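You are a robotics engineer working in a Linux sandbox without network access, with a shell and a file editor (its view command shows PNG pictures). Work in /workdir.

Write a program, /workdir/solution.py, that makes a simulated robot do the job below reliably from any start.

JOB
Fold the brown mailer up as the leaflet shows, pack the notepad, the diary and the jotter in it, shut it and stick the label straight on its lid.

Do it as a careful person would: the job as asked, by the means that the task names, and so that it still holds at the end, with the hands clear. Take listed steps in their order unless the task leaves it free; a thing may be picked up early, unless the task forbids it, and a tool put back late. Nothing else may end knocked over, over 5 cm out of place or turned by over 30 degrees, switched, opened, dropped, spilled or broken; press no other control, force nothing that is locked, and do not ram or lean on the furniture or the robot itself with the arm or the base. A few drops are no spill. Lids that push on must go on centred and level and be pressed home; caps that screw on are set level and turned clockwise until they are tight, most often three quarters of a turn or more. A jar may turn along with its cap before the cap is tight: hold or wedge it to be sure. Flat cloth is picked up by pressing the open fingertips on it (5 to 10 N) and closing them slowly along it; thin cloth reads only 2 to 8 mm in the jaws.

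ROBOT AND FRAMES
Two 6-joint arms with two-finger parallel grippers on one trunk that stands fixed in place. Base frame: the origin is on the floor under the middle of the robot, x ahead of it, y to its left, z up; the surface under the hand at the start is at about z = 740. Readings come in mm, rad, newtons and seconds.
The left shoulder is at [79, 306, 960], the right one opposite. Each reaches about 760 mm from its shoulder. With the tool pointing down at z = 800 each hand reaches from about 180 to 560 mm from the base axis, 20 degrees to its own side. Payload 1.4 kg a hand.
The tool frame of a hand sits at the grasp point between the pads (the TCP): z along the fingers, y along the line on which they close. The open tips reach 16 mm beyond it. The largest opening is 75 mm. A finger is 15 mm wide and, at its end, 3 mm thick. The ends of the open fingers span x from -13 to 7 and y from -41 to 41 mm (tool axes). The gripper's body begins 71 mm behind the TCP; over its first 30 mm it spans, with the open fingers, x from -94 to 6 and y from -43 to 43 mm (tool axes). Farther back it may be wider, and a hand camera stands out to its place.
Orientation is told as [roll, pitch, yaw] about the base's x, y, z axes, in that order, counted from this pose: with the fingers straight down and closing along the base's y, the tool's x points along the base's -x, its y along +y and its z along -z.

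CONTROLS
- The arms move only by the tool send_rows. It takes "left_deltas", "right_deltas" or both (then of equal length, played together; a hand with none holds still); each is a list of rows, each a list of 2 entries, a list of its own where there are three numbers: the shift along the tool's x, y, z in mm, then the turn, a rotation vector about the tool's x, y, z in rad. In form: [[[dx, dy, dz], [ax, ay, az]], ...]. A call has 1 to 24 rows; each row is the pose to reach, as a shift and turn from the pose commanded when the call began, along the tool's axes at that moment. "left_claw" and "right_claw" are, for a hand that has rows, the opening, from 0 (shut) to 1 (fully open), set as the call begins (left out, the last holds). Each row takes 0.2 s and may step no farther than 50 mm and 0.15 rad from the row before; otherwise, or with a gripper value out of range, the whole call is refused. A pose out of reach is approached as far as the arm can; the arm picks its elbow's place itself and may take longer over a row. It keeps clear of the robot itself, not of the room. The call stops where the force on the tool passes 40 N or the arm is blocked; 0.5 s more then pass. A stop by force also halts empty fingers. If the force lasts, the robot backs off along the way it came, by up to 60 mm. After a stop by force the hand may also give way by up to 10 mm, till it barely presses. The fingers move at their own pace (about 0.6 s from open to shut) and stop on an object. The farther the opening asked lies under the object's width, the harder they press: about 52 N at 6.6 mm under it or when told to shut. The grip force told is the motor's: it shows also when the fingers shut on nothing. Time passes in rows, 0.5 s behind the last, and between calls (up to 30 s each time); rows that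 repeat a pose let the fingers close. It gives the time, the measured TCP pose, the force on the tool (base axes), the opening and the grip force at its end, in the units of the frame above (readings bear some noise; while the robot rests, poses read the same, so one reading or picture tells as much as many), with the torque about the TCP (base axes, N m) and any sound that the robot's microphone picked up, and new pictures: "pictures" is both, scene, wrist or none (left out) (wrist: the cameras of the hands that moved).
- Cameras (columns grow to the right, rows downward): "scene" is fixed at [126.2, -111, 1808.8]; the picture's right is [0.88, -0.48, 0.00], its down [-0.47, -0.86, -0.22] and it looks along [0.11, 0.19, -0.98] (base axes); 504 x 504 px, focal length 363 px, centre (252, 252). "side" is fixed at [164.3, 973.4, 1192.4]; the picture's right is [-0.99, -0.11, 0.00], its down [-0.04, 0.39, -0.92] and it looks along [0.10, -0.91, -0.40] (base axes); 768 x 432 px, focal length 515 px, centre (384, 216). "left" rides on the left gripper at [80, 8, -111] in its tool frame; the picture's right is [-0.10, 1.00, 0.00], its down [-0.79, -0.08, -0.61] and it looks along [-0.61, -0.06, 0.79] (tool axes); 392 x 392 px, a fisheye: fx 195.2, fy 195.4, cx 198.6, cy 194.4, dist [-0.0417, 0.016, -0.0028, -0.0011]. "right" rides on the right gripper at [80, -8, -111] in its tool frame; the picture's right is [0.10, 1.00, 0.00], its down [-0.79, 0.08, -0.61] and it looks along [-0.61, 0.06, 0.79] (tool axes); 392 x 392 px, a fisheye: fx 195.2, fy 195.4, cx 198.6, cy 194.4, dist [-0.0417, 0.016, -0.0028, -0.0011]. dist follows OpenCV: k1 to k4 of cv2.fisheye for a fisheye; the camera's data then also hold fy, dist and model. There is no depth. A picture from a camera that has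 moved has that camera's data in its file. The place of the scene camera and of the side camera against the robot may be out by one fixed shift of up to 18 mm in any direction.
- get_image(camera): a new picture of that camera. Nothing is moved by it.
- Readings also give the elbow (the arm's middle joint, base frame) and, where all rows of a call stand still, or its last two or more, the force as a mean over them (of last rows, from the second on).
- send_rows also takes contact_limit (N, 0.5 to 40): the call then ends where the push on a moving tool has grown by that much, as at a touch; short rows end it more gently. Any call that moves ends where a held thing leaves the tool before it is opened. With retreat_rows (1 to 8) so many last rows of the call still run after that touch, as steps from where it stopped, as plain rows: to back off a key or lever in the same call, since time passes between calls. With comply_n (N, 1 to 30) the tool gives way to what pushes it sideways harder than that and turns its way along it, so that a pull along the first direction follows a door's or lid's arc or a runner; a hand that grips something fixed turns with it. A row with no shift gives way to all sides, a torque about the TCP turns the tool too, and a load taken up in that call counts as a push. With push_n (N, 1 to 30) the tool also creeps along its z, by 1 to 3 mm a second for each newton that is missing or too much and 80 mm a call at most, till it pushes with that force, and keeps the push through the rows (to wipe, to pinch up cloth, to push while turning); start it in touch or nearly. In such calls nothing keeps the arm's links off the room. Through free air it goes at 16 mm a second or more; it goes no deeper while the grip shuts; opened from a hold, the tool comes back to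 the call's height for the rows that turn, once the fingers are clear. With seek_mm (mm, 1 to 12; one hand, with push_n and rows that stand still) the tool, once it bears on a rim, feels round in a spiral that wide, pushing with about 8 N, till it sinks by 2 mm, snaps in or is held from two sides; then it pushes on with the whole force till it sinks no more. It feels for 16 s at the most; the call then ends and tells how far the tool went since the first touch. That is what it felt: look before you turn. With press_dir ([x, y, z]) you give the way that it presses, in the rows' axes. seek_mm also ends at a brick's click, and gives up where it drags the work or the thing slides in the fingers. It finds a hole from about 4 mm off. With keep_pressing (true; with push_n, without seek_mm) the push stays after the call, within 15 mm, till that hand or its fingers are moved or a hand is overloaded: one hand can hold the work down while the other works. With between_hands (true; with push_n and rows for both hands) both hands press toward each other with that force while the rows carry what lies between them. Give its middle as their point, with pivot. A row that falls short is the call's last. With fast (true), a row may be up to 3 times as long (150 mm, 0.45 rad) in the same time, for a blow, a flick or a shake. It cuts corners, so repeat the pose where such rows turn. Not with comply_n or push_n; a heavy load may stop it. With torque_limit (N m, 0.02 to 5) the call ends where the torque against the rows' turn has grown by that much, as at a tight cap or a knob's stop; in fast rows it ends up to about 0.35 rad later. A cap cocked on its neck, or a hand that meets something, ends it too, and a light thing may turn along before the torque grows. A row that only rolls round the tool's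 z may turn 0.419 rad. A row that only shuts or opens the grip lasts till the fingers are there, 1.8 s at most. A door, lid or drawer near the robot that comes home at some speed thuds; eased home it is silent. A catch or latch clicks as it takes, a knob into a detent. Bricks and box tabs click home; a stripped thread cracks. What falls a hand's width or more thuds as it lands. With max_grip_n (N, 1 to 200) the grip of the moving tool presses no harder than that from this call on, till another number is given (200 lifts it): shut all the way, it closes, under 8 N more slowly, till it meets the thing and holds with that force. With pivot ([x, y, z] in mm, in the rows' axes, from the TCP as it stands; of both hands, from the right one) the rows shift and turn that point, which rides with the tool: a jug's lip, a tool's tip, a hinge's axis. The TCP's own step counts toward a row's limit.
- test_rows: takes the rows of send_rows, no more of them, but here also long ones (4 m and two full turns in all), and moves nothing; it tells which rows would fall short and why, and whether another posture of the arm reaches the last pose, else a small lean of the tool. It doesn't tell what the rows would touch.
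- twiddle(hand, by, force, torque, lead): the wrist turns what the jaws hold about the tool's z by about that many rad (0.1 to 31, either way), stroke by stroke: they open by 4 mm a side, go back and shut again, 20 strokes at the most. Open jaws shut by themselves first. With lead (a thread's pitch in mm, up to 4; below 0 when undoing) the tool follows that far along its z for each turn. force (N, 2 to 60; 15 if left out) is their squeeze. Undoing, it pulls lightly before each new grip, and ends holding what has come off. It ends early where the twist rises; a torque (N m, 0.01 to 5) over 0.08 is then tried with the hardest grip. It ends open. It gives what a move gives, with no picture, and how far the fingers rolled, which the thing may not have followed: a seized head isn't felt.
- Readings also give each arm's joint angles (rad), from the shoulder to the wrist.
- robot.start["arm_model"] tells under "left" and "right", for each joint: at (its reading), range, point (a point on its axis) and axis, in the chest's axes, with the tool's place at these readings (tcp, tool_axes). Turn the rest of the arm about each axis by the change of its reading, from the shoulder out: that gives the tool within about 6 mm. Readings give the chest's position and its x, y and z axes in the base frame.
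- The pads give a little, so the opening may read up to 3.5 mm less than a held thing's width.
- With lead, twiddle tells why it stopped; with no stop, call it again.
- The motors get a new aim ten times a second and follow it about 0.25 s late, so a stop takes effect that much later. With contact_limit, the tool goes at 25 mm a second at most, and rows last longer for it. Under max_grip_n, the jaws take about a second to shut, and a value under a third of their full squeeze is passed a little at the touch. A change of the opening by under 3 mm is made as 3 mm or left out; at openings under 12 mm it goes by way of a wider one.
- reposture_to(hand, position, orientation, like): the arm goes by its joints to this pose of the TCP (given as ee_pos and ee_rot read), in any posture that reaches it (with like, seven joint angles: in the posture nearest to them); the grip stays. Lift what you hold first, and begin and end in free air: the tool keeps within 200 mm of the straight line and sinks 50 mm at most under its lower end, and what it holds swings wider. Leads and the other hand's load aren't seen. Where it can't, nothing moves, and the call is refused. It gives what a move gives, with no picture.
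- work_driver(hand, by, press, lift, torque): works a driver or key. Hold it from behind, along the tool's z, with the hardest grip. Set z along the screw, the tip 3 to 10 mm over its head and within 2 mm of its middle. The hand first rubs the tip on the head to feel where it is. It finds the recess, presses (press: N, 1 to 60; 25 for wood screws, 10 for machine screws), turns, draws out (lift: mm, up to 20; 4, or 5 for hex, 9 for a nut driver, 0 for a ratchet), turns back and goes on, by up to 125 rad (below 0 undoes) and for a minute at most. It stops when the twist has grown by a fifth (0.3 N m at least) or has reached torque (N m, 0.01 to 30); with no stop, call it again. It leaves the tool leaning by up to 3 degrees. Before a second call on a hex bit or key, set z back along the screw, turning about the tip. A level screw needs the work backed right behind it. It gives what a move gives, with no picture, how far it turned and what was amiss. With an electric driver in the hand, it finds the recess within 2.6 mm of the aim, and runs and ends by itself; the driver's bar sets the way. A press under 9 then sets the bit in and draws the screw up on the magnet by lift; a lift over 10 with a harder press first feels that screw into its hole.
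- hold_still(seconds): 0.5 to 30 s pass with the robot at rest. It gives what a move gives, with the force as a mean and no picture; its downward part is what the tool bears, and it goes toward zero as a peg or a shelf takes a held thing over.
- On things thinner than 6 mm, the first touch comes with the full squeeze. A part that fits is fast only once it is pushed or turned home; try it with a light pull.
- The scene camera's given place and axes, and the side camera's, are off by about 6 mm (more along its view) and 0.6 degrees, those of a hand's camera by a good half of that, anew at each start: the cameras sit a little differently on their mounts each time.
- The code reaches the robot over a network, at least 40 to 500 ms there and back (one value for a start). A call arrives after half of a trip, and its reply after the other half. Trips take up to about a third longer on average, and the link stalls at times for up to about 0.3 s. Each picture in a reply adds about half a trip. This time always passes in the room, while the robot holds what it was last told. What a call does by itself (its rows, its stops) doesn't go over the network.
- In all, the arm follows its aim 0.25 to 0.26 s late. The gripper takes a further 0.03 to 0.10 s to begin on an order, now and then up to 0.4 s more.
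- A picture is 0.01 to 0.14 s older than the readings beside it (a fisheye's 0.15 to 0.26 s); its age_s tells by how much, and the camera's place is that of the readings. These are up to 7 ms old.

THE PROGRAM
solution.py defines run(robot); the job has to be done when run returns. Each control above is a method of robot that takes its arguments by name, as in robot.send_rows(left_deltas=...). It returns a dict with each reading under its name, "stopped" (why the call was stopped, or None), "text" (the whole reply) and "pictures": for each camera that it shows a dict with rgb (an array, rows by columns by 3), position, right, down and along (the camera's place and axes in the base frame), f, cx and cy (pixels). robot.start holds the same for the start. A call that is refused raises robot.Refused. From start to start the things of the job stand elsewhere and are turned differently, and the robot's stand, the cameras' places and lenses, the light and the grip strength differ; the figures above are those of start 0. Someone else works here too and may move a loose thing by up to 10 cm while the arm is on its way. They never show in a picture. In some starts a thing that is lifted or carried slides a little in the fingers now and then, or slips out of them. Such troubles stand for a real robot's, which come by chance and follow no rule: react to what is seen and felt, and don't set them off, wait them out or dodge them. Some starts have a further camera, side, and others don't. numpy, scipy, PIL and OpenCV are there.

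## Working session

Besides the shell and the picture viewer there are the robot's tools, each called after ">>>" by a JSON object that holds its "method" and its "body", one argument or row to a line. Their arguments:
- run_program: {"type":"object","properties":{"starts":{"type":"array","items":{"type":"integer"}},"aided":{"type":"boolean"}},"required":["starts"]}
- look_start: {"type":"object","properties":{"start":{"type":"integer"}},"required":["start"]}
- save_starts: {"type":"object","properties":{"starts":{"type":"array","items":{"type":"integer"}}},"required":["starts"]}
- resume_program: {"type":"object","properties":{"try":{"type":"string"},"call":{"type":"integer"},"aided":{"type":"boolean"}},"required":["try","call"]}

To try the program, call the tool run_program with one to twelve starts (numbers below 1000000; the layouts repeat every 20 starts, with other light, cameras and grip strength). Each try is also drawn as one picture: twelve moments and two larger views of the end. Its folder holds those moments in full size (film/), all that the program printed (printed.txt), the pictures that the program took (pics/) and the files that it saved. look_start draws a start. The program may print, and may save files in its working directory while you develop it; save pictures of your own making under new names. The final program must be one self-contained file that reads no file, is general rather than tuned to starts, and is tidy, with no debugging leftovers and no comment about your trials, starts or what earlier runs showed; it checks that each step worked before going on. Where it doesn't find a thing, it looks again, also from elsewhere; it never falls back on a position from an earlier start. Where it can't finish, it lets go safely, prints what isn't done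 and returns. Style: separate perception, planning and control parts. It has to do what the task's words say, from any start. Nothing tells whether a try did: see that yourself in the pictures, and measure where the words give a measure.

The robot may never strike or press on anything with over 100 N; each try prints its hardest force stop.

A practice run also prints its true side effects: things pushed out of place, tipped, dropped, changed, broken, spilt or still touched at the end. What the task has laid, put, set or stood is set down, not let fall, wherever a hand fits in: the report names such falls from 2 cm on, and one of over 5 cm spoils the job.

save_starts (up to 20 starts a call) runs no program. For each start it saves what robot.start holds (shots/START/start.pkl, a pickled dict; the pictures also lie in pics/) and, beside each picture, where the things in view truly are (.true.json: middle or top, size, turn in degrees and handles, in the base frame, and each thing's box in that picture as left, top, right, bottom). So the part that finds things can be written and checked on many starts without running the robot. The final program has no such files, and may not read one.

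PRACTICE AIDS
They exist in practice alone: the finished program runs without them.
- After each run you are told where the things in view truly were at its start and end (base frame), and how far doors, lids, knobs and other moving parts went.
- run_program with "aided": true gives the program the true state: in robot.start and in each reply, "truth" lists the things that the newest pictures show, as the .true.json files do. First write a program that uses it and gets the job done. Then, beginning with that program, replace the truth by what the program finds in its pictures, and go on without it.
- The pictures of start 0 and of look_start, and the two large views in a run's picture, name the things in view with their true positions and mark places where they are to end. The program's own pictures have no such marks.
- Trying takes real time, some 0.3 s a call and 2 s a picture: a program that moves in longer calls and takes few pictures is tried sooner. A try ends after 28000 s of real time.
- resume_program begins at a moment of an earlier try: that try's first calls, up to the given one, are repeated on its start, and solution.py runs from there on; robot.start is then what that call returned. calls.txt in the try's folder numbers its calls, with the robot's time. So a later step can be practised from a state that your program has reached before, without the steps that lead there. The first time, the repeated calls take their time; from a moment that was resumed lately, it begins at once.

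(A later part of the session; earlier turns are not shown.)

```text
truly, at the start (base frame, mm): brown mailer middle [310.0, -102.0, 741.0], turned -79.0 degrees; notepad middle [219.0, 289.0, 748.0], turned 153.0 degrees; brown mailer inside top [314.0, -101.0, 743.0], turned -79.0 degrees; diary middle [435.0, 223.0, 748.0], turned 27.0 degrees; jotter middle [569.0, 172.0, 748.0], turned 1.0 degrees; label middle [361.0, -398.0, 815.0], turned -120.0 degrees; brown mailer front wall middle [224.0, -119.0, 741.0], turned to 0.0 degrees (shut 90.0, open 0.0); brown mailer right outer wall middle [338.0, -237.0, 741.0], turned to 0.0 degrees (shut 90.0, open 0.0); brown mailer right front ear middle [251.0, -248.0, 741.0], turned to -0.0 degrees (shut 90.0, open 0.0); brown mailer right wall top middle [344.0, -268.0, 741.0], turned to 0.0 degrees (shut 90.0, open 0.0); brown mailer back wall middle [397.0, -84.0, 741.0], turned to -0.0 degrees (shut 90.0, open 0.0); brown mailer right back ear middle [421.0, -213.0, 741.0], turned to 0.0 degrees (shut 90.0, open 0.0); brown mailer right inner wall middle [350.0, -300.0, 741.0], turned to 0.0 degrees (shut 90.0, open 0.0); brown mailer left outer wall middle [283.0, 33.0, 741.0], turned to 0.0 degrees (shut 90.0, open 0.0); brown mailer left front ear middle [199.0, 9.0, 741.0], turned to -0.0 degrees (shut 90.0, open 0.0); brown mailer lid middle [481.0, -67.0, 741.0], turned to -0.0 degrees (shut 90.0, open 0.0)
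truly, at the end (base frame, mm): brown mailer middle [365.0, -4.0, 741.0], turned -92.0 degrees; notepad middle [364.0, -6.0, 751.0], turned 89.0 degrees; brown mailer inside top [369.0, -4.0, 743.0], turned -92.0 degrees; diary middle [363.0, -6.0, 767.0], turned -92.0 degrees; jotter middle [364.0, -5.0, 783.0], turned -92.0 degrees; label middle [367.0, -25.0, 799.0], turned -92.0 degrees; brown mailer lid middle [366.0, -4.0, 797.0], turned to 91.1 degrees (shut 90.0, open 0.0); brown mailer right wall top middle [361.0, -109.0, 800.0], turned to 89.8 degrees (shut 90.0, open 0.0); brown mailer back wall middle [424.0, -6.0, 771.0], turned to 91.2 degrees (shut 90.0, open 0.0); brown mailer right lid wing middle [362.0, -96.0, 776.0], turned to 103.2 degrees (shut 90.0, open 0.0); brown mailer left wall top middle [369.0, 101.0, 800.0], turned to 90.4 degrees (shut 90.0, open 0.0); brown mailer right inner wall middle [361.0, -105.0, 771.0], turned to 89.4 degrees (shut 90.0, open 0.0); brown mailer right back ear middle [394.0, -110.0, 769.0], turned to 89.5 degrees (shut 90.0, open 0.0); brown mailer tuck flap middle [309.0, -2.0, 769.0], turned to 88.5 degrees (shut 90.0, open 0.0); brown mailer front wall middle [306.0, -1.0, 770.0], turned to 89.2 degrees (shut 90.0, open 0.0); brown mailer right outer wall middle [361.0, -112.0, 771.0], turned to 89.5 degrees (shut 90.0, open 0.0)
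truly, parts that move: brown mailer front wall turns from 90 (shut) to 0 (open) degrees: 0 at the start, 0 to 161.8 on the way, 89.2 at the end; brown mailer right outer wall turns from 90 (shut) to 0 (open) degrees: 0 at the start, 0 to 90.5 on the way, 89.5 at the end; brown mailer right front ear turns from 90 (shut) to 0 (open) degrees: -0 at the start, -78.8 to 172 on the way, 89.5 at the end; brown mailer right wall top turns from 90 (shut) to 0 (open) degrees: 0 at the start, 0 to 98.2 on the way, 89.8 at the end; brown mailer back wall turns from 90 (shut) to 0 (open) degrees: -0 at the start, -0 to 92.3 on the way, 91.2 at the end; brown mailer right back ear turns from 90 (shut) to 0 (open) degrees: 0 at the start, 0 to 172 on the way, 89.5 at the end; brown mailer right inner wall turns from 90 (shut) to 0 (open) degrees: 0 at the start, 0 to 106.3 on the way, 89.4 at the end; brown mailer left outer wall turns from 90 (shut) to 0 (open) degrees: 0 at the start, 0 to 90.5 on the way, 89.5 at the end
The mailer is folded, packed, shut and labelled.

start 416: the program ran to its end; ended at 862 s after 553 calls; force stops 0; side effects: none; picture: runs/176_start416/film.png
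truly, at the start (base frame, mm): brown mailer middle [362.0, -131.0, 741.0], turned -80.0 degrees; notepad middle [423.0, 223.0, 748.0], turned 177.0 degrees; brown mailer inside top [366.0, -130.0, 743.0], turned -80.0 degrees; diary middle [475.0, 337.0, 748.0], turned 164.0 degrees; jotter middle [595.0, 145.0, 748.0], turned 168.0 degrees; label middle [398.0, -449.0, 815.0], turned -62.0 degrees; brown mailer front wall middle [276.0, -146.0, 741.0], turned to 0.0 degrees (shut 90.0, open 0.0); brown mailer right front ear middle [301.0, -275.0, 741.0], turned to -0.0 degrees (shut 90.0, open 0.0); brown mailer right outer wall middle [387.0, -266.0, 741.0], turned to 0.0 degrees (shut 90.0, open 0.0); brown mailer left front ear middle [254.0, -17.0, 741.0], turned to -0.0 degrees (shut 90.0, open 0.0); brown mailer back wall middle [449.0, -115.0, 741.0], turned to -0.0 degrees (shut 90.0, open 0.0); brown mailer right wall top middle [393.0, -298.0, 741.0], turned to 0.0 degrees (shut 90.0, open 0.0); brown mailer left outer wall middle [338.0, 5.0, 741.0], turned to 0.0 degrees (shut 90.0, open 0.0); brown mailer right back ear middle [471.0, -244.0, 741.0], turned to 0.0 degrees (shut 90.0, open 0.0); brown mailer right inner wall middle [399.0, -329.0, 741.0], turned to 0.0 degrees (shut 90.0, open 0.0); brown mailer left wall top middle [332.0, 36.0, 741.0], turned to 0.0 degrees (shut 90.0, open 0.0)
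truly, at the end (base frame, mm): brown mailer middle [434.0, 1.0, 741.0], turned -89.0 degrees; notepad middle [433.0, -4.0, 751.0], turned 91.0 degrees; brown mailer inside top [438.0, 1.0, 743.0], turned -89.0 degrees; diary middle [424.0, -2.0, 767.0], turned 92.0 degrees; jotter middle [428.0, -4.0, 783.0], turned 91.0 degrees; label middle [437.0, -20.0, 799.0], turned -91.0 degrees; brown mailer lid middle [435.0, 1.0, 797.0], turned to 91.4 degrees (shut 90.0, open 0.0); brown mailer right wall top middle [435.0, -104.0, 800.0], turned to 89.1 degrees (shut 90.0, open 0.0); brown mailer back wall middle [493.0, 2.0, 771.0], turned to 90.9 degrees (shut 90.0, open 0.0); brown mailer left wall top middle [433.0, 107.0, 799.0], turned to 93.6 degrees (shut 90.0, open 0.0); brown mailer right lid wing middle [435.0, -91.0, 776.0], turned to 103.2 degrees (shut 90.0, open 0.0); brown mailer tuck flap middle [378.0, 1.0, 769.0], turned to 88.1 degrees (shut 90.0, open 0.0); brown mailer front wall middle [375.0, 1.0, 770.0], turned to 89.4 degrees (shut 90.0, open 0.0); brown mailer right inner wall middle [435.0, -100.0, 771.0], turned to 90.2 degrees (shut 90.0, open 0.0); brown mailer left lid wing middle [433.0, 94.0, 776.0], turned to 102.3 degrees (shut 90.0, open 0.0); brown mailer right back ear middle [468.0, -103.0, 769.0], turned to 89.5 degrees (shut 90.0, open 0.0)
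truly, parts that move: brown mailer front wall turns from 90 (shut) to 0 (open) degrees: 0 at the start, 0 to 161.9 on the way, 89.4 at the end; brown mailer right front ear turns from 90 (shut) to 0 (open) degrees: -0 at the start, -78.8 to 172 on the way, 89.5 at the end; brown mailer right outer wall turns from 90 (shut) to 0 (open) degrees: 0 at the start, 0 to 90.5 on the way, 89.5 at the end; brown mailer left front ear turns from 90 (shut) to 0 (open) degrees: -0 at the start, -78.8 to 166.6 on the way, 89.5 at the end; brown mailer back wall turns from 90 (shut) to 0 (open) degrees: -0 at the start, -0 to 92.3 on the way, 90.9 at the end; brown mailer right wall top turns from 90 (shut) to 0 (open) degrees: 0 at the start, 0 to 98 on the way, 89.1 at the end; brown mailer left outer wall turns from 90 (shut) to 0 (open) degrees: 0 at the start, 0 to 90.5 on the way, 89.5 at the end; brown mailer right back ear turns from 90 (shut) to 0 (open) degrees: 0 at the start, 0 to 171.9 on the way, 89.5 at the end
The mailer is folded, packed, shut and labelled.

start 417: the program ran to its end; ended at 762 s after 529 calls; force stops 0; side effects: none; picture: runs/176_start417/film.png
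truly, at the start (base frame, mm): brown mailer middle [413.0, 83.0, 741.0], turned -108.0 degrees; notepad middle [314.0, 399.0, 748.0], turned 102.0 degrees; brown mailer inside top [416.0, 82.0, 743.0], turned -108.0 degrees; diary middle [488.0, 427.0, 748.0], turned 89.0 degrees; jotter middle [627.0, 350.0, 748.0], turned -63.0 degrees; label middle [421.0, -219.0, 815.0], turned -97.0 degrees; brown mailer left front ear middle [370.0, 235.0, 741.0], turned to -0.0 degrees (shut 90.0, open 0.0); brown mailer front wall middle [329.0, 110.0, 741.0], turned to 0.0 degrees (shut 90.0, open 0.0); brown mailer left outer wall middle [455.0, 214.0, 741.0], turned to 0.0 degrees (shut 90.0, open 0.0); brown mailer left wall top middle [465.0, 245.0, 741.0], turned to 0.0 degrees (shut 90.0, open 0.0); label feeder middle [459.0, -223.0, 777.0], turned -97.0 degrees; brown mailer left inner wall middle [474.0, 275.0, 741.0], turned to 0.0 degrees (shut 90.0, open 0.0); brown mailer left back ear middle [535.0, 182.0, 741.0], turned to 0.0 degrees (shut 90.0, open 0.0); brown mailer right inner wall middle [351.0, -108.0, 741.0], turned to 0.0 degrees (shut 90.0, open 0.0); brown mailer right front ear middle [290.0, -15.0, 741.0], turned to -0.0 degrees (shut 90.0, open 0.0); brown mailer back wall middle [497.0, 56.0, 741.0], turned to -0.0 degrees (shut 90.0, open 0.0)
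truly, at the end (base frame, mm): brown mailer middle [365.0, 13.0, 741.0], turned -90.0 degrees; notepad middle [366.0, 10.0, 751.0], turned 90.0 degrees; brown mailer inside top [369.0, 13.0, 743.0], turned -90.0 degrees; diary middle [361.0, 14.0, 767.0], turned 89.0 degrees; jotter middle [360.0, 13.0, 783.0], turned -91.0 degrees; label middle [366.0, -8.0, 799.0], turned -90.0 degrees; brown mailer lid middle [365.0, 13.0, 797.0], turned to 91.0 degrees (shut 90.0, open 0.0); brown mailer right wall top middle [364.0, -92.0, 799.0], turned to 92.4 degrees (shut 90.0, open 0.0); brown mailer back wall middle [423.0, 13.0, 771.0], turned to 91.3 degrees (shut 90.0, open 0.0); brown mailer left wall top middle [365.0, 118.0, 800.0], turned to 88.9 degrees (shut 90.0, open 0.0); brown mailer right lid wing middle [364.0, -79.0, 776.0], turned to 103.2 degrees (shut 90.0, open 0.0); brown mailer right inner wall middle [364.0, -88.0, 771.0], turned to 86.9 degrees (shut 90.0, open 0.0); brown mailer right back ear middle [397.0, -92.0, 769.0], turned to 89.5 degrees (shut 90.0, open 0.0); brown mailer tuck flap middle [308.0, 13.0, 769.0], turned to 88.5 degrees (shut 90.0, open 0.0); brown mailer front wall middle [305.0, 13.0, 770.0], turned to 89.1 degrees (shut 90.0, open 0.0); brown mailer left lid wing middle [365.0, 106.0, 776.0], turned to 101.7 degrees (shut 90.0, open 0.0)
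truly, parts that move: brown mailer left front ear turns from 90 (shut) to 0 (open) degrees: -0 at the start, -78.8 to 172 on the way, 89.5 at the end; brown mailer front wall turns from 90 (shut) to 0 (open) degrees: 0 at the start, 0 to 162.1 on the way, 89.1 at the end; brown mailer left outer wall turns from 90 (shut) to 0 (open) degrees: 0 at the start, 0 to 90.5 on the way, 89.5 at the end; brown mailer left wall top turns from 90 (shut) to 0 (open) degrees: 0 at the start, 0 to 98 on the way, 88.9 at the end; brown mailer left inner wall turns from 90 (shut) to 0 (open) degrees: 0 at the start, 0 to 111.1 on the way, 90.4 at the end; brown mailer left back ear turns from 90 (shut) to 0 (open) degrees: 0 at the start, 0 to 172 on the way, 89.5 at the end; brown mailer right inner wall turns from 90 (shut) to 0 (open) degrees: 0 at the start, 0 to 111.3 on the way, 86.9 at the end; brown mailer right front ear turns from 90 (shut) to 0 (open) degrees: -0 at the start, -78.8 to 171.9 on the way, 89.5 at the end
The mailer is folded, packed, shut and labelled.

start 406: the program ran to its end; ended at 825 s after 528 calls; force stops 0; side effects: none; picture: runs/176_start406/film.png
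truly, at the start (base frame, mm): brown mailer middle [308.0, 43.0, 741.0], turned -94.0 degrees; notepad middle [228.0, 411.0, 748.0], turned -172.0 degrees; brown mailer inside top [312.0, 43.0, 743.0], turned -94.0 degrees; diary middle [419.0, 458.0, 748.0], turned -47.0 degrees; jotter middle [546.0, 340.0, 748.0], turned 119.0 degrees; label middle [406.0, -203.0, 815.0], turned -95.0 degrees; brown mailer front wall middle [221.0, 48.0, 741.0], turned to 0.0 degrees (shut 90.0, open 0.0); brown mailer right front ear middle [213.0, -82.0, 741.0], turned to -0.0 degrees (shut 90.0, open 0.0); brown mailer right outer wall middle [299.0, -94.0, 741.0], turned to 0.0 degrees (shut 90.0, open 0.0); brown mailer left inner wall middle [321.0, 244.0, 741.0], turned to 0.0 degrees (shut 90.0, open 0.0); brown mailer right wall top middle [297.0, -127.0, 741.0], turned to 0.0 degrees (shut 90.0, open 0.0); brown mailer left wall top middle [319.0, 212.0, 741.0], turned to 0.0 degrees (shut 90.0, open 0.0); brown mailer back wall middle [396.0, 37.0, 741.0], turned to -0.0 degrees (shut 90.0, open 0.0); brown mailer right back ear middle [386.0, -93.0, 741.0], turned to 0.0 degrees (shut 90.0, open 0.0); brown mailer right inner wall middle [295.0, -158.0, 741.0], turned to 0.0 degrees (shut 90.0, open 0.0); brown mailer left outer wall middle [317.0, 180.0, 741.0], turned to 0.0 degrees (shut 90.0, open 0.0)
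truly, at the end (base frame, mm): brown mailer middle [344.0, 28.0, 741.0], turned -92.0 degrees; notepad middle [342.0, 25.0, 751.0], turned 88.0 degrees; brown mailer inside top [348.0, 28.0, 743.0], turned -92.0 degrees; diary middle [339.0, 28.0, 767.0], turned -93.0 degrees; jotter middle [339.0, 30.0, 783.0], turned 88.0 degrees; label middle [344.0, 7.0, 799.0], turned -92.0 degrees; brown mailer lid middle [344.0, 28.0, 797.0], turned to 91.1 degrees (shut 90.0, open 0.0); brown mailer right wall top middle [339.0, -77.0, 800.0], turned to 89.6 degrees (shut 90.0, open 0.0); brown mailer back wall middle [402.0, 26.0, 771.0], turned to 91.2 degrees (shut 90.0, open 0.0); brown mailer left wall top middle [348.0, 133.0, 800.0], turned to 87.0 degrees (shut 90.0, open 0.0); brown mailer right lid wing middle [340.0, -64.0, 776.0], turned to 103.2 degrees (shut 90.0, open 0.0); brown mailer tuck flap middle [287.0, 31.0, 769.0], turned to 88.5 degrees (shut 90.0, open 0.0); brown mailer right inner wall middle [339.0, -73.0, 771.0], turned to 89.7 degrees (shut 90.0, open 0.0); brown mailer front wall middle [284.0, 31.0, 770.0], turned to 89.2 degrees (shut 90.0, open 0.0); brown mailer right back ear middle [371.0, -78.0, 769.0], turned to 89.5 degrees (shut 90.0, open 0.0); brown mailer left lid wing middle [347.0, 121.0, 776.0], turned to 102.2 degrees (shut 90.0, open 0.0)
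truly, parts that move: brown mailer front wall turns from 90 (shut) to 0 (open) degrees: 0 at the start, 0 to 162.2 on the way, 89.2 at the end; brown mailer right front ear turns from 90 (shut) to 0 (open) degrees: -0 at the start, -78.8 to 172 on the way, 89.5 at the end; brown mailer right outer wall turns from 90 (shut) to 0 (open) degrees: 0 at the start, 0 to 90.5 on the way, 89.5 at the end; brown mailer left inner wall turns from 90 (shut) to 0 (open) degrees: 0 at the start, 0 to 111.6 on the way, 92.3 at the end; brown mailer right wall top turns from 90 (shut) to 0 (open) degrees: 0 at the start, 0 to 92.8 on the way, 89.6 at the end; brown mailer left wall top turns from 90 (shut) to 0 (open) degrees: 0 at the start, 0 to 98.6 on the way, 87 at the end; brown mailer back wall turns from 90 (shut) to 0 (open) degrees: -0 at the start, -0 to 92.3 on the way, 91.2 at the end; brown mailer right back ear turns from 90 (shut) to 0 (open) degrees: 0 at the start, 0 to 172 on the way, 89.5 at the end
The mailer is folded, packed, shut and labelled.
```

```bash
cd /workdir && for d in runs/176_start*; do echo "== $d"; cat $d/printed.txt; grep -n -i "stop\|thud\|left the\|slip\|leaves" $d/calls.txt | cut -c1-200 | head -8; done; head -5 runs/176_start404/calls.txt | cut -c1-250; ls runs/176_start404
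```

```text
== runs/176_start401
The mailer is folded, packed, shut and labelled.
== runs/176_start402
The mailer is folded, packed, shut and labelled.
== runs/176_start404
The mailer is folded, packed, shut and labelled.
== runs/176_start405
The mailer is folded, packed, shut and labelled.
== runs/176_start406
The mailer is folded, packed, shut and labelled.
== runs/176_start408
The mailer is folded, packed, shut and labelled.
== runs/176_start409
The mailer is folded, packed, shut and labelled.
== runs/176_start412
The mailer is folded, packed, shut and labelled.
== runs/176_start415
The mailer is folded, packed, shut and labelled.
== runs/176_start416
The mailer is folded, packed, shut and labelled.
== runs/176_start417
The mailer is folded, packed, shut and labelled.
== runs/176_start418
The mailer is folded, packed, shut and labelled.
1 3.3 s send_rows
2 3.6 s get_image
3 3.9 s get_image
4 4.2 s get_image
5 7.0 s send_rows
calls.txt
film
film.png
pics
printed.txt
solution.py
```

View /workdir/runs/176_start404/film.png

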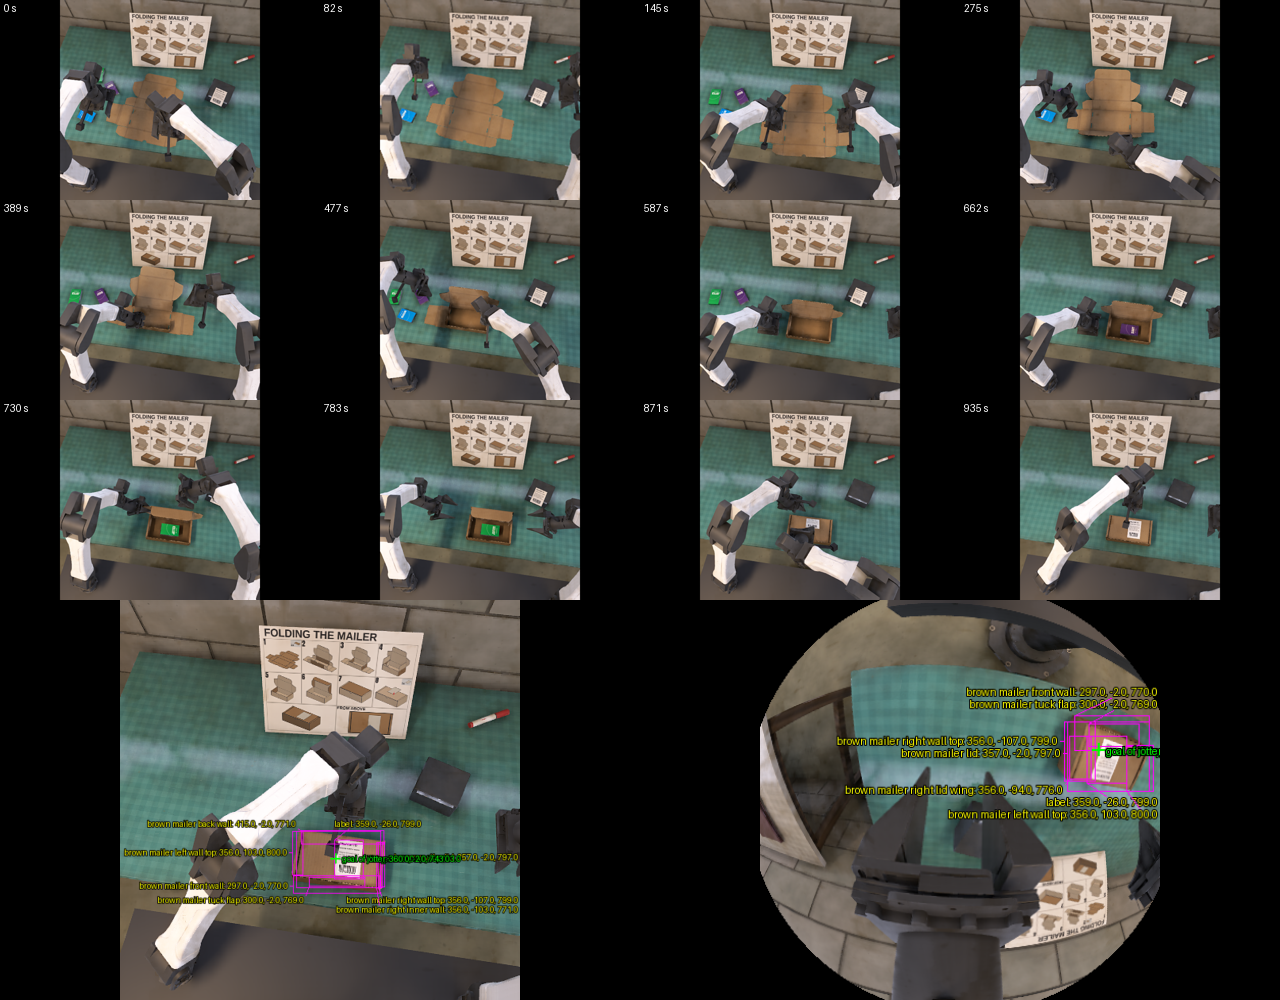

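```bash
cd /workdir && wc -l src/*.py && cat src/a_geometry.py | sed -n 60,400p; cat src/b_arm.py
```

```text
   200 src/a_geometry.py
   150 src/b_arm.py
   204 src/c_vision.py
   329 src/d_scene.py
   286 src/e_planning.py
   215 src/f_control.py
   280 src/g_worker.py
   523 src/h_folder.py
   140 src/i_packer.py
   123 src/j_lid.py
   136 src/k_label.py
    47 src/l_run.py
  2633 total
    return rot((0, 0, np.radians(deg)))


def wrap(deg, period=360.0):
    return (deg + period / 2) % period - period / 2


class Pose:
    """A rigid motion: a rotation R, then a shift p."""

    def __init__(self, p=(0, 0, 0), R=None):
        self.p = np.array(p, float)
        self.R = np.eye(3) if R is None else R

    def __matmul__(self, other):
        return Pose(self.p + self.R @ other.p, self.R @ other.R)

    def __call__(self, points):
        return np.asarray(points, float) @ self.R.T + self.p

    def inv(self):
        return Pose(-self.R.T @ self.p, self.R.T)

    def shifted(self, d):
        return Pose(self.p + d, self.R)

    def toward(self, other, share):
        turn = rotvec(self.R.T @ other.R)
        return Pose(self.p + share * (other.p - self.p), self.R @ rot(share * turn))

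    def gap(self, other):
        """Distance (mm) and angle (rad) to another pose."""
        return np.linalg.norm(other.p - self.p), np.linalg.norm(rotvec(self.R.T @ other.R))

    @property
    def yaw(self):
        return np.degrees(np.arctan2(self.R[1, 0], self.R[0, 0]))


def on_table(x, y, yaw):
    return Pose((x, y, TABLE_Z), rz(yaw))


def about(point, R):
    """A turn about an axis through a point."""
    return Pose(point - R @ point, R)


# ---- The die-cut blank ------------------------------------------------------

CARD = 3.0


def arc(u, v, radius, start, end, n=6):
    return [(u + radius * np.cos(a), v + radius * np.sin(a)) for a in np.radians(np.linspace(start, end, n))]


def both_sides(half):
    return half + [(u, -v) for u, v in reversed(half)]


def die_cut():
    """name -> (parent, a point of its crease, the crease's axis, outline), parents first."""
    panels = {
        "floor": (None, None, None, both_sides([(-59, 108.2), (59, 108.2)])),
        "front": ("floor", (-59, 0), (0, 1),
                  both_sides([(-106.5, 0.01), (-107.8, 5), (-111.5, 8.7), (-116.5, 10), (-116.5, 105), (-59, 105)])),
        "back": ("floor", (59, 0), (0, -1), both_sides([(59, 105), (117, 105)])),
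        "lid": ("back", (117, 0), (0, -1), both_sides([(117, 97.5), (231, 97.5)])),
        "tuck": ("lid", (231, 0), (0, -1), both_sides([(231, 92.5)] + arc(263.5, 72.5, 20, 90, 0))),
    }
    ear = [(61.5, 105), (61.5, 155), (65, 159.5), (100, 159.5), (114, 135), (115, 105)]
    flaps = {
        "front ear": ("front", 105, [(-u, v) for u, v in ear]),
        "back ear": ("back", 105, ear),
        "outer": ("floor", 108.2, [(-59, 108.2), (-59, 166.3), (59, 166.3), (59, 108.2)]),
        "top": ("outer", 166.3, [(-56, 166.3), (-56, 173.2), (56, 173.2), (56, 166.3)]),
        "inner": ("top", 173.2, [(-56, 173.2), (-53, 228.5), (53, 228.5), (56, 173.2)]),
        "wing": ("lid", 97.5, [(119.5, 97.5), (125, 113), (135, 126), (150, 137), (169, 146), (207.5, 146),
                               (225, 97.5)]),
    }
    for hand, s in SIDE.items():
        for name, (parent, v, outline) in flaps.items():
            parent = f"{hand} {parent}" if parent in flaps else parent
            panels[f"{hand} {name}"] = (parent, (0, s * v), (s, 0), [(a, s * b) for a, b in outline])
    return panels


PANELS = die_cut()
CREASES = [name for name in PANELS if name != "floor"]
LOCKED_SIDE = {"front ear": 90.0, "back ear": 90.0, "outer": 90.0, "top": 82.0, "inner": 98.0}
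STANDING_SIDE = {crease: LOCKED_SIDE[crease] for crease in ("outer", "top", "inner")}
SPRUNG_SIDE = {"outer": 34.0, "top": 40.0, "inner": 64.0}


def on_the(hand, angles):
    """These angles of a side's creases, named for the left or the right one."""
    return {f"{hand} {crease}": angle for crease, angle in angles.items()}


def panel_poses(folds, floor=Pose()):
    """Where each panel's flat coordinates go at these crease angles."""
    poses = {}
    for name, (parent, point, axis, _) in PANELS.items():
        if parent is None:
            poses[name] = floor
            continue
        poses[name] = poses[parent]
        if folds.get(name):
            R, pivot = rot(np.radians(folds[name]) * vec(*axis, 0)), vec(*point, CARD / 2)
            poses[name] = poses[parent] @ Pose(pivot - R @ pivot, R)
    return poses


def rectangle(size):
    return np.asarray(size[:2]) / 2 * np.array([(1, 1), (-1, 1), (-1, -1), (1, -1)])


def laid(pose, points):
    """Points of a pose's xy plane in the base frame."""
    return np.asarray(points, float) @ pose.R[:, :2].T + pose.p


def outline_samples(outline, spacing):
    """Points along a polygon, with the outward normal at each."""
    corners = np.array(outline, float)
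    following = np.roll(corners, -1, 0)
    sense = np.sign(np.sum(corners[:, 0] * following[:, 1] - corners[:, 1] * following[:, 0]))
    points, normals = [], []
    for a, b in zip(corners, following):
        length = np.linalg.norm(b - a)
        count = int(round(length / spacing))
        for i in range(count):
            points.append(a + (b - a) * (i + 0.5) / count)
            normals.append(sense * vec(b[1] - a[1], a[0] - b[0]) / length)
    return np.array(points), np.array(normals)


def tipped(box, tilt):
    """The mailer's pose when its floor is raised by tilt about the back crease."""
    return box @ about(vec(59, 0, 0), ry(tilt))


# =============================================================================
# The arm's model
# =============================================================================

JOINTS = [0, 1, 3, 4, 5, 6]                                  # the third listed joint is a dummy
STIFFNESS = vec(80, 80, 80, 12, 12, 12)                      # N m / rad
FRICTION = np.radians([0.26, 0.75, 0.55, 0.42, 0.44, 0.40])  # how far a moving joint trails its aim
JOINT_MARGIN = vec(0.03, 0.03, 0.25, 0.03, 0.03, 0.03)       # rad kept from the ends of the ranges
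ELBOW_BENT = 0.7                                             # rad; a straighter arm strays from its readings
TIP = vec(2, 0, 16)                                          # the shut fingertips in the tool's frame
FULL_OPENING = 75.0
NO_FORCE = (0, 0, 0)


def camera_mount(hand):
    s = SIDE[hand]
    axes = np.column_stack([(-0.097 * s, 0.9953, 0), (-0.7875, -0.0767 * s, -0.6115), (-0.6086, -0.0595 * s, 0.7913)])
    return Pose((80.3, 7.9 * s, -111.3), Rotation.from_matrix(axes).as_matrix())


def nudge(x):
    """A small rigid motion from three shifts and three turns."""
    return Pose(x[:3], rot(np.radians(x[3:6])))


class ArmModel:
    """Kinematics of one arm, as its motors tell it and, after calibration, as it truly is.

    errors: joint offsets (6), camera mount (6), arm base (6), sag under gravity (5).
    """

    ERROR_MEAN = np.r_[np.zeros(16), -0.8, 0, 0.05, 0.04, 0.25, 0.5, 0.4]
    ERROR_SIGMA = np.r_[[1.5] * 6, [3.0] * 3, [0.4] * 3, [4.0] * 3, 1.0, 1.5, 0.5, 0.03, 0.05, 0.15, 0.4, 0.3]

    def __init__(self, start, hand):
        model = start["arm_model"][hand]
        chest = Pose(start["chest position"], np.array(start["chest axes"], float).T)
        self.at = np.array(model["at"])[JOINTS]
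        self.low, self.high = np.array(model["range"])[JOINTS].T
        self.points = chest(np.array(model["point"])[JOINTS])
        self.axes = np.array([unit(a) for a in np.array(model["axis"])[JOINTS]]) @ chest.R.T
        self.home = chest @ Pose(model["tcp"], Rotation.from_matrix(np.array(model["tool_axes"]).T).as_matrix())
        self.mount = camera_mount(hand)
        self.errors = self.ERROR_MEAN.copy()

    def chain(self, q):
        """The tool's pose, and a point on and the direction of each joint's axis."""
        R, shift = np.eye(3), np.zeros(3)
        points, axes = np.empty((6, 3)), np.empty((6, 3))
        for i in range(6):
            points[i], axes[i] = R @ self.points[i] + shift, R @ self.axes[i]
            R = R @ rot(self.axes[i] * (q[i] - self.at[i]))
            shift = points[i] - R @ self.points[i]
        return Pose(shift, R) @ self.home, points, axes

    def told(self, q):
        return self.chain(q)[0]

    def gravity_torque(self, q):
        tool, points, axes = self.chain(q)
        centres = np.array([points[0], (points[1] + points[2]) / 2, (points[2] + points[3]) / 2,
                            points[4], points[5], tool((-40, 0, -85))])
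        weights = np.triu(np.ones((6, 6))) * vec(0, 1.3, 1.0, 0.45, 0.4, 0.7) * 9.81e-3
        lever = weights @ centres - weights.sum(1)[:, None] * points
        return lever[:, 0] * axes[:, 1] - lever[:, 1] * axes[:, 0]

    def true(self, q, errors=None, torque=None):
        e = self.errors if errors is None else errors
        torque = self.gravity_torque(q) if torque is None else torque
        sag = np.r_[0, e[18:22] * torque[1:5], e[22] * np.tanh(torque[5] / 0.05)]
        base = Pose(self.points[0]) @ nudge(e[12:18]) @ Pose(-self.points[0])
        return base @ self.told(q + np.radians(e[:6] + sag))

    def camera(self, q, errors=None, torque=None):
        e = self.errors if errors is None else errors
        return self.true(q, e, torque) @ self.mount @ nudge(e[6:12])

    def solve(self, target, seed, forward=None, margin=0.0, point=(0, 0, 0), weight=200.0):
        """Joint angles that bring the tool nearest to a pose; a turn of one rad counts as `weight` mm at `point`."""
        q, low, high = np.array(seed, float), self.low + margin, self.high - margin
        for _ in range(40):
            tool, points, axes = self.chain(q)
            now = forward(q) if forward else tool
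            miss = np.r_[target(point) - now(point), weight * rotvec(target.R @ now.R.T)]
            J = np.hstack([np.cross(axes, tool(point) - points), weight * axes]).T
            for _ in range(3):
                step = J.T @ np.linalg.solve(J @ J.T + 25 * np.eye(6), miss)
                at_limit = (q <= low) & (step < 0) | (q >= high) & (step > 0)
                if not at_limit.any():
                    break
                J = J * ~at_limit
            if np.abs(step).max() < 1e-4:
                break
            q = np.clip(q + step * min(1.0, 0.4 / np.abs(step).max()), low, high)
        return q

    def follow(self, aim, seed, leeway):
        """Joint angles for an aim, the hand turned by up to `leeway` (rad) if need be; None if there are none."""
        for weight in (200.0, 30.0):
            q = self.solve(aim.pose, seed, self.true, JOINT_MARGIN, aim.point, weight)
            shift, turn = Pose(self.true(q)(aim.point), self.true(q).R).gap(Pose(aim.place, aim.R))
            if shift < (0.3 if weight > 100 else 2.0) and turn < leeway:
                return q
        return None

    def reach(self, aim, leeway=0.03):
        """The same, from whichever posture it takes."""
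        heading = np.arctan2(*(aim.place - self.points[0])[1::-1])
        seeds = [self.solve(aim.pose, (heading, 0.4, 1.6, 1.0, 1.57, roll), margin=JOINT_MARGIN) for roll in (-1.0, 1.0)]
        return self.follow(aim, min(seeds, key=lambda q: np.dot(self.told(q).gap(aim.pose), (1, 200))), leeway)

    def give(self, q, aim):
        """How far the soft joints must be aimed beyond q to exert the aim's force."""
        tool, points, axes = self.chain(q)
        return np.cross(axes, tool(aim.point) - points) @ aim.force * 1e-3 / STIFFNESS


def hand_axes(yaw=0.0, forward=0.0, left=0.0):
    """The tool turned by yaw about the vertical, its fingers then swung forward and to the left."""
    swing = np.radians(vec(left, -forward, 0))
    return rot(swing) @ rz(yaw) @ TOOL_DOWN


def fingertip(opening):
    """The tip of the finger on the tool's +y side (-y for a negative opening)."""
    return TIP + (0, opening / 2, 0)


class Aim:
    """Where a point of the tool shall be, how the tool is turned, and what force it shall exert there."""

    def __init__(self, place, R, force=NO_FORCE, point=TIP):
        self.place, self.force, self.point = (np.array(a, float) for a in (place, force, point))
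        self.R = R

    @property
    def pose(self):
        return Pose(self.place - self.R @ self.point, self.R)

    def toward(self, other, share):
        here = Pose(self.pose(other.point), self.R).toward(Pose(other.place, other.R), share)
        return Aim(here.p, here.R, self.force + share * (other.force - self.force), other.point)

    def shifted(self, d, force=None):
        return Aim(self.place + d, self.R, self.force if force is None else force, self.point)

    def relaxed(self):
        return self.shifted(0, NO_FORCE)
```

```bash
cd /workdir && cat src/c_vision.py
```

```text
# =============================================================================
# Perception
# =============================================================================

TABLE_TINT = vec(-0.41, 0.04)       # log(red / green) and log(green / blue) of the teal table top


def tints(rgb):
    red, green, blue = np.moveaxis(rgb, -1, 0)
    return np.log(red / green), np.log(green / blue)


def white_balance(rgb):
    """The gains that take a camera's colour cast out, found from the table top."""
    warm, yellow = tints(np.asarray(rgb, np.float32)[::2, ::2] + 2.0)
    table = (np.abs(warm - TABLE_TINT[0]) < 0.2) & (np.abs(yellow - TABLE_TINT[1]) < 0.15)
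    if table.sum() < 500:
        return np.ones(3, np.float32)
    return np.exp(vec(TABLE_TINT[0] - np.median(warm[table]), 0, np.median(yellow[table]) - TABLE_TINT[1]), dtype=np.float32)


class Picture:
    """A camera's picture with its lens, its pose (as given, and as calibrated) and its colour classes."""

    def __init__(self, name, data, gains):
        self.name = name
        self.rgb = np.asarray(data["rgb"])
        axes = np.column_stack([data["right"], data["down"], data["along"]])
        self.given = self.pose = Pose(data["position"], Rotation.from_matrix(axes).as_matrix())
        self.focal = vec(data["f"], data.get("fy", data["f"]))
        self.centre = vec(data["cx"], data["cy"]) - 0.5
        self.dist = np.array(data["dist"], float) if data.get("model") == "fisheye" else None
        self.smooth = (cv2.GaussianBlur(self.rgb.astype(np.float32), (0, 0), 0.6) + 2.0) * gains
        self.light = self.smooth.mean(2)
        self.warm, self.yellow = warm, yellow = tints(self.smooth)
        teal = warm < np.interp(self.light, (50, 100), (-0.17, -0.07))
        self.table = teal & (warm > -0.8) & (yellow > -0.2) & (yellow < 0.2) & (self.light > 22)
        self.card = (warm > 0.11) & (warm + yellow > 0.33) & (yellow > 0.15) & (self.light > 25)
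        self.evidence = cv2.resize(self.card.astype(np.float32) - self.table, None, fx=0.5, fy=0.5,
                                   interpolation=cv2.INTER_AREA)

    def project(self, points, pose=None):
        """The pixels of base-frame points."""
        pose = pose or self.pose
        local = (np.asarray(points, float) - pose.p) @ pose.R
        if self.dist is None:
            return self.centre + self.focal * local[..., :2] / np.maximum(local[..., 2:], 1.0)
        radius = np.hypot(local[..., 0], local[..., 1]) + 1e-9
        angle = np.arctan2(radius, local[..., 2])
        return self.centre + self.focal * local[..., :2] * (self._bent(np.minimum(angle, 1.7)) / radius)[..., None]

    def _bent(self, angle):
        k, t = self.dist, angle * angle
        return angle * (1 + t * (k[0] + t * (k[1] + t * (k[2] + t * k[3]))))

    def ground(self):
        """Where the rays of every other pixel meet the table's plane; far off for those that do not."""
        rows, columns = np.indices(self.evidence.shape)
        flat = (np.stack([columns, rows], -1) * 2 + 0.5 - self.centre) / self.focal
        radius = np.linalg.norm(flat, axis=-1, keepdims=True) + 1e-9
        angles = np.linspace(0, 1.7, 60)
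        angle = np.arctan(radius) if self.dist is None else np.interp(radius, self._bent(angles), angles)
        rays = np.concatenate([flat / radius * np.sin(angle), np.cos(angle)], -1) @ self.pose.R.T
        return self.pose.p + rays * (self.pose.p[2] - TABLE_Z) / np.maximum(-rays[..., 2:], 1e-3)

    def inside(self, pixels):
        height, width = self.light.shape
        ok = ((pixels >= 2) & (pixels <= (width - 3, height - 3))).all(-1)
        if self.dist is not None:
            ok &= np.linalg.norm(pixels - self.centre, axis=-1) < 192
        return ok

    @staticmethod
    def sample(layer, pixels):
        """A layer's values at a two-dimensional array of pixels."""
        return cv2.remap(layer.astype(np.float32, copy=False), np.asarray(pixels, np.float32), None, cv2.INTER_LINEAR)

    def at(self, layer, points):
        """A layer's values at a two-dimensional array of base-frame points; zero outside the picture."""
        pixels = self.project(points)
        return self.sample(layer, pixels) * self.inside(pixels)


class Shape:
    """The mailer's panels and edge samples, placed by a pose and crease angles."""

    def __init__(self, spacing=5.0):
        self.samples = {name: outline_samples(panel[3], spacing) for name, panel in PANELS.items()}
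        self.rims = {}
        for name, panel in PANELS.items():
            corners = np.array(panel[3], float)
            sides = zip(corners, np.roll(corners, -1, 0))
            self.rims[name] = np.vstack([np.linspace(a, b, 1 + int(np.linalg.norm(b - a) / 20), endpoint=False)
                                         for a, b in sides])
        self.cuts = np.cumsum([len(rim) for rim in self.rims.values()])[:-1]

    def edges(self, pose, folds):
        """Edge points on both faces, and the edge's direction there."""
        faces, along = [], []
        for name, place in panel_poses(folds, pose).items():
            points, normals = self.samples[name]
            under = points @ place.R[:, :2].T + place.p
            faces.append(np.stack([under, under + CARD * place.R[:, 2]], 1))
            along.append(normals[:, ::-1] * (-1, 1) @ place.R[:, :2].T)
        return np.concatenate(faces), np.concatenate(along)

    def outlines(self, pose, folds, depth=CARD / 2):
        return np.vstack([self.rims[name] @ place.R[:, :2].T + place((0, 0, depth))
                          for name, place in panel_poses(folds, pose).items()])

    def mask(self, picture, camera, outlines, scale):
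        """The silhouette of outlines, drawn `scale` times finer than the picture."""
        mask = np.zeros((np.array(picture.light.shape) * scale).astype(int), np.uint8)
        for outline in outlines:
            pixels = np.clip((picture.project(outline, camera) + 0.5) * scale - 0.5, -4000, 4000)
            for rim in np.split(np.round(pixels * 8).astype(np.int32), self.cuts):
                cv2.fillPoly(mask, [rim], 1, shift=3)
        return mask

    def overlap(self, pictures, pose, folds):
        """How many more card pixels than table pixels the mailer would cover."""
        outlines = [self.outlines(pose, folds)]
        return 4 * sum(p.evidence[self.mask(p, p.pose, outlines, 0.5) > 0].sum() for p in pictures)


SHAPE = Shape()


def silhouette(picture, camera, pose, folds):
    """Edge samples on the mailer's outline: (index, face), pixel, outward normal in the picture."""
    faces, along = SHAPE.edges(pose, folds)
    pixels = picture.project(faces, camera)
    tangent = picture.project(faces[:, 0] + along, camera) - pixels[:, 0]
    tangent /= np.linalg.norm(tangent, axis=1, keepdims=True) + 1e-9
    normal = tangent[:, ::-1] * (1, -1)
    mask = SHAPE.mask(picture, camera, [SHAPE.outlines(pose, folds, z) for z in (0, CARD / 2, CARD)], 2)
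    found = []
    for sign in (1, -1):
        face = (sign * np.einsum("nfk,nk->nf", pixels, normal)).argmax(1)
        pixel = pixels[np.arange(len(face)), face]
        ok = picture.inside(pixel)
        for reach in (1.5, 3.0):
            probe = np.round((pixel + sign * reach * normal + 0.5) * 2 - 0.5).astype(int)
            probe = np.clip(probe, 0, np.array(mask.shape[::-1]) - 1)
            ok &= mask[probe[:, 1], probe[:, 0]] == 0
        found.append((np.flatnonzero(ok), face[ok], pixel[ok], sign * normal[ok]))
    return [np.concatenate(part) for part in zip(*found)]


def card_edges(picture, pixels, normals, reach):
    """How far along each normal the nearest step from card to table lies (nan: none)."""
    steps = np.arange(-reach - 3, reach + 3.01, 0.5)
    line = pixels[:, None] + steps[:, None] * normals[:, None]
    seen = picture.inside(line)
    card = (picture.sample(picture.card, line) > 0.5) & seen
    table = (picture.sample(picture.table, line) > 0.5) & seen
    colour = picture.sample(picture.smooth, line)
    level = colour[..., 0] - colour[..., 1] - 0.04 * colour[..., 1]
    k = np.arange(6, len(steps) - 6)
    middle = (level[:, k - 4] + level[:, k + 5]) / 2
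    crossing = (level[:, k] >= middle) & (level[:, k + 1] < middle) & card[:, k - 5] & table[:, k + 6]
    offset = steps[k] + 0.5 * (level[:, k] - middle) / np.maximum(level[:, k] - level[:, k + 1], 1e-6)
    offset = np.where(crossing, offset, np.inf)
    best = offset[np.arange(len(offset)), np.abs(offset).argmin(1)]
    return np.where(np.isfinite(best), best, np.nan)


def fit_edges(pictures, state, sigmas, reaches, start=None):
    """Fit parameters so that the mailer's drawn outline lies on its edges in the pictures.

    state(x) gives (camera poses, the mailer's pose, crease angles); the prior on x is zero
    with these sigmas.  Returns x, its covariance and the share of the outline that was matched.
    """
    sigmas = np.asarray(sigmas, float)
    x = np.zeros(len(sigmas)) if start is None else np.array(start, float)
    for reach in reaches:
        cameras, pose, folds = state(x)
        matches, drawn = [], 0
        for picture, camera in zip(pictures, cameras):
            index, face, pixel, normal = silhouette(picture, camera, pose, folds)
            offset = card_edges(picture, pixel, normal, reach) if len(index) else np.zeros(0)
            ok = np.isfinite(offset)
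            matches.append((index[ok], face[ok], pixel[ok] + offset[ok, None] * normal[ok], normal[ok]))
            drawn += len(index)

        def residuals(y):
            cams, place, angles = state(y)
            faces = SHAPE.edges(place, angles)[0]
            return np.concatenate([np.einsum("nk,nk->n", p.project(faces[i, f], c) - target, n)
                                   for p, c, (i, f, target, n) in zip(pictures, cams, matches)])

        r = residuals(x)
        nudges = np.diag(sigmas * 1e-3)
        J = np.column_stack([(residuals(x + d) - r) * 1e3 for d in nudges])
        step, scale = np.zeros(len(x)), max(0.6, reach / 4)
        for _ in range(8):
            weight = 0.5 / scale ** 2 / (1 + ((r + J @ step) / scale) ** 2) ** 2
            H = J.T @ (J * weight[:, None]) + np.eye(len(x))
            step = -np.linalg.solve(H, J.T @ (weight * r) + x / sigmas)
        x = x + step * sigmas
    matched = np.sum(np.abs(r + J @ step) < 1.2)
    return x, np.linalg.inv(H) * np.outer(sigmas, sigmas), matched, drawn
```

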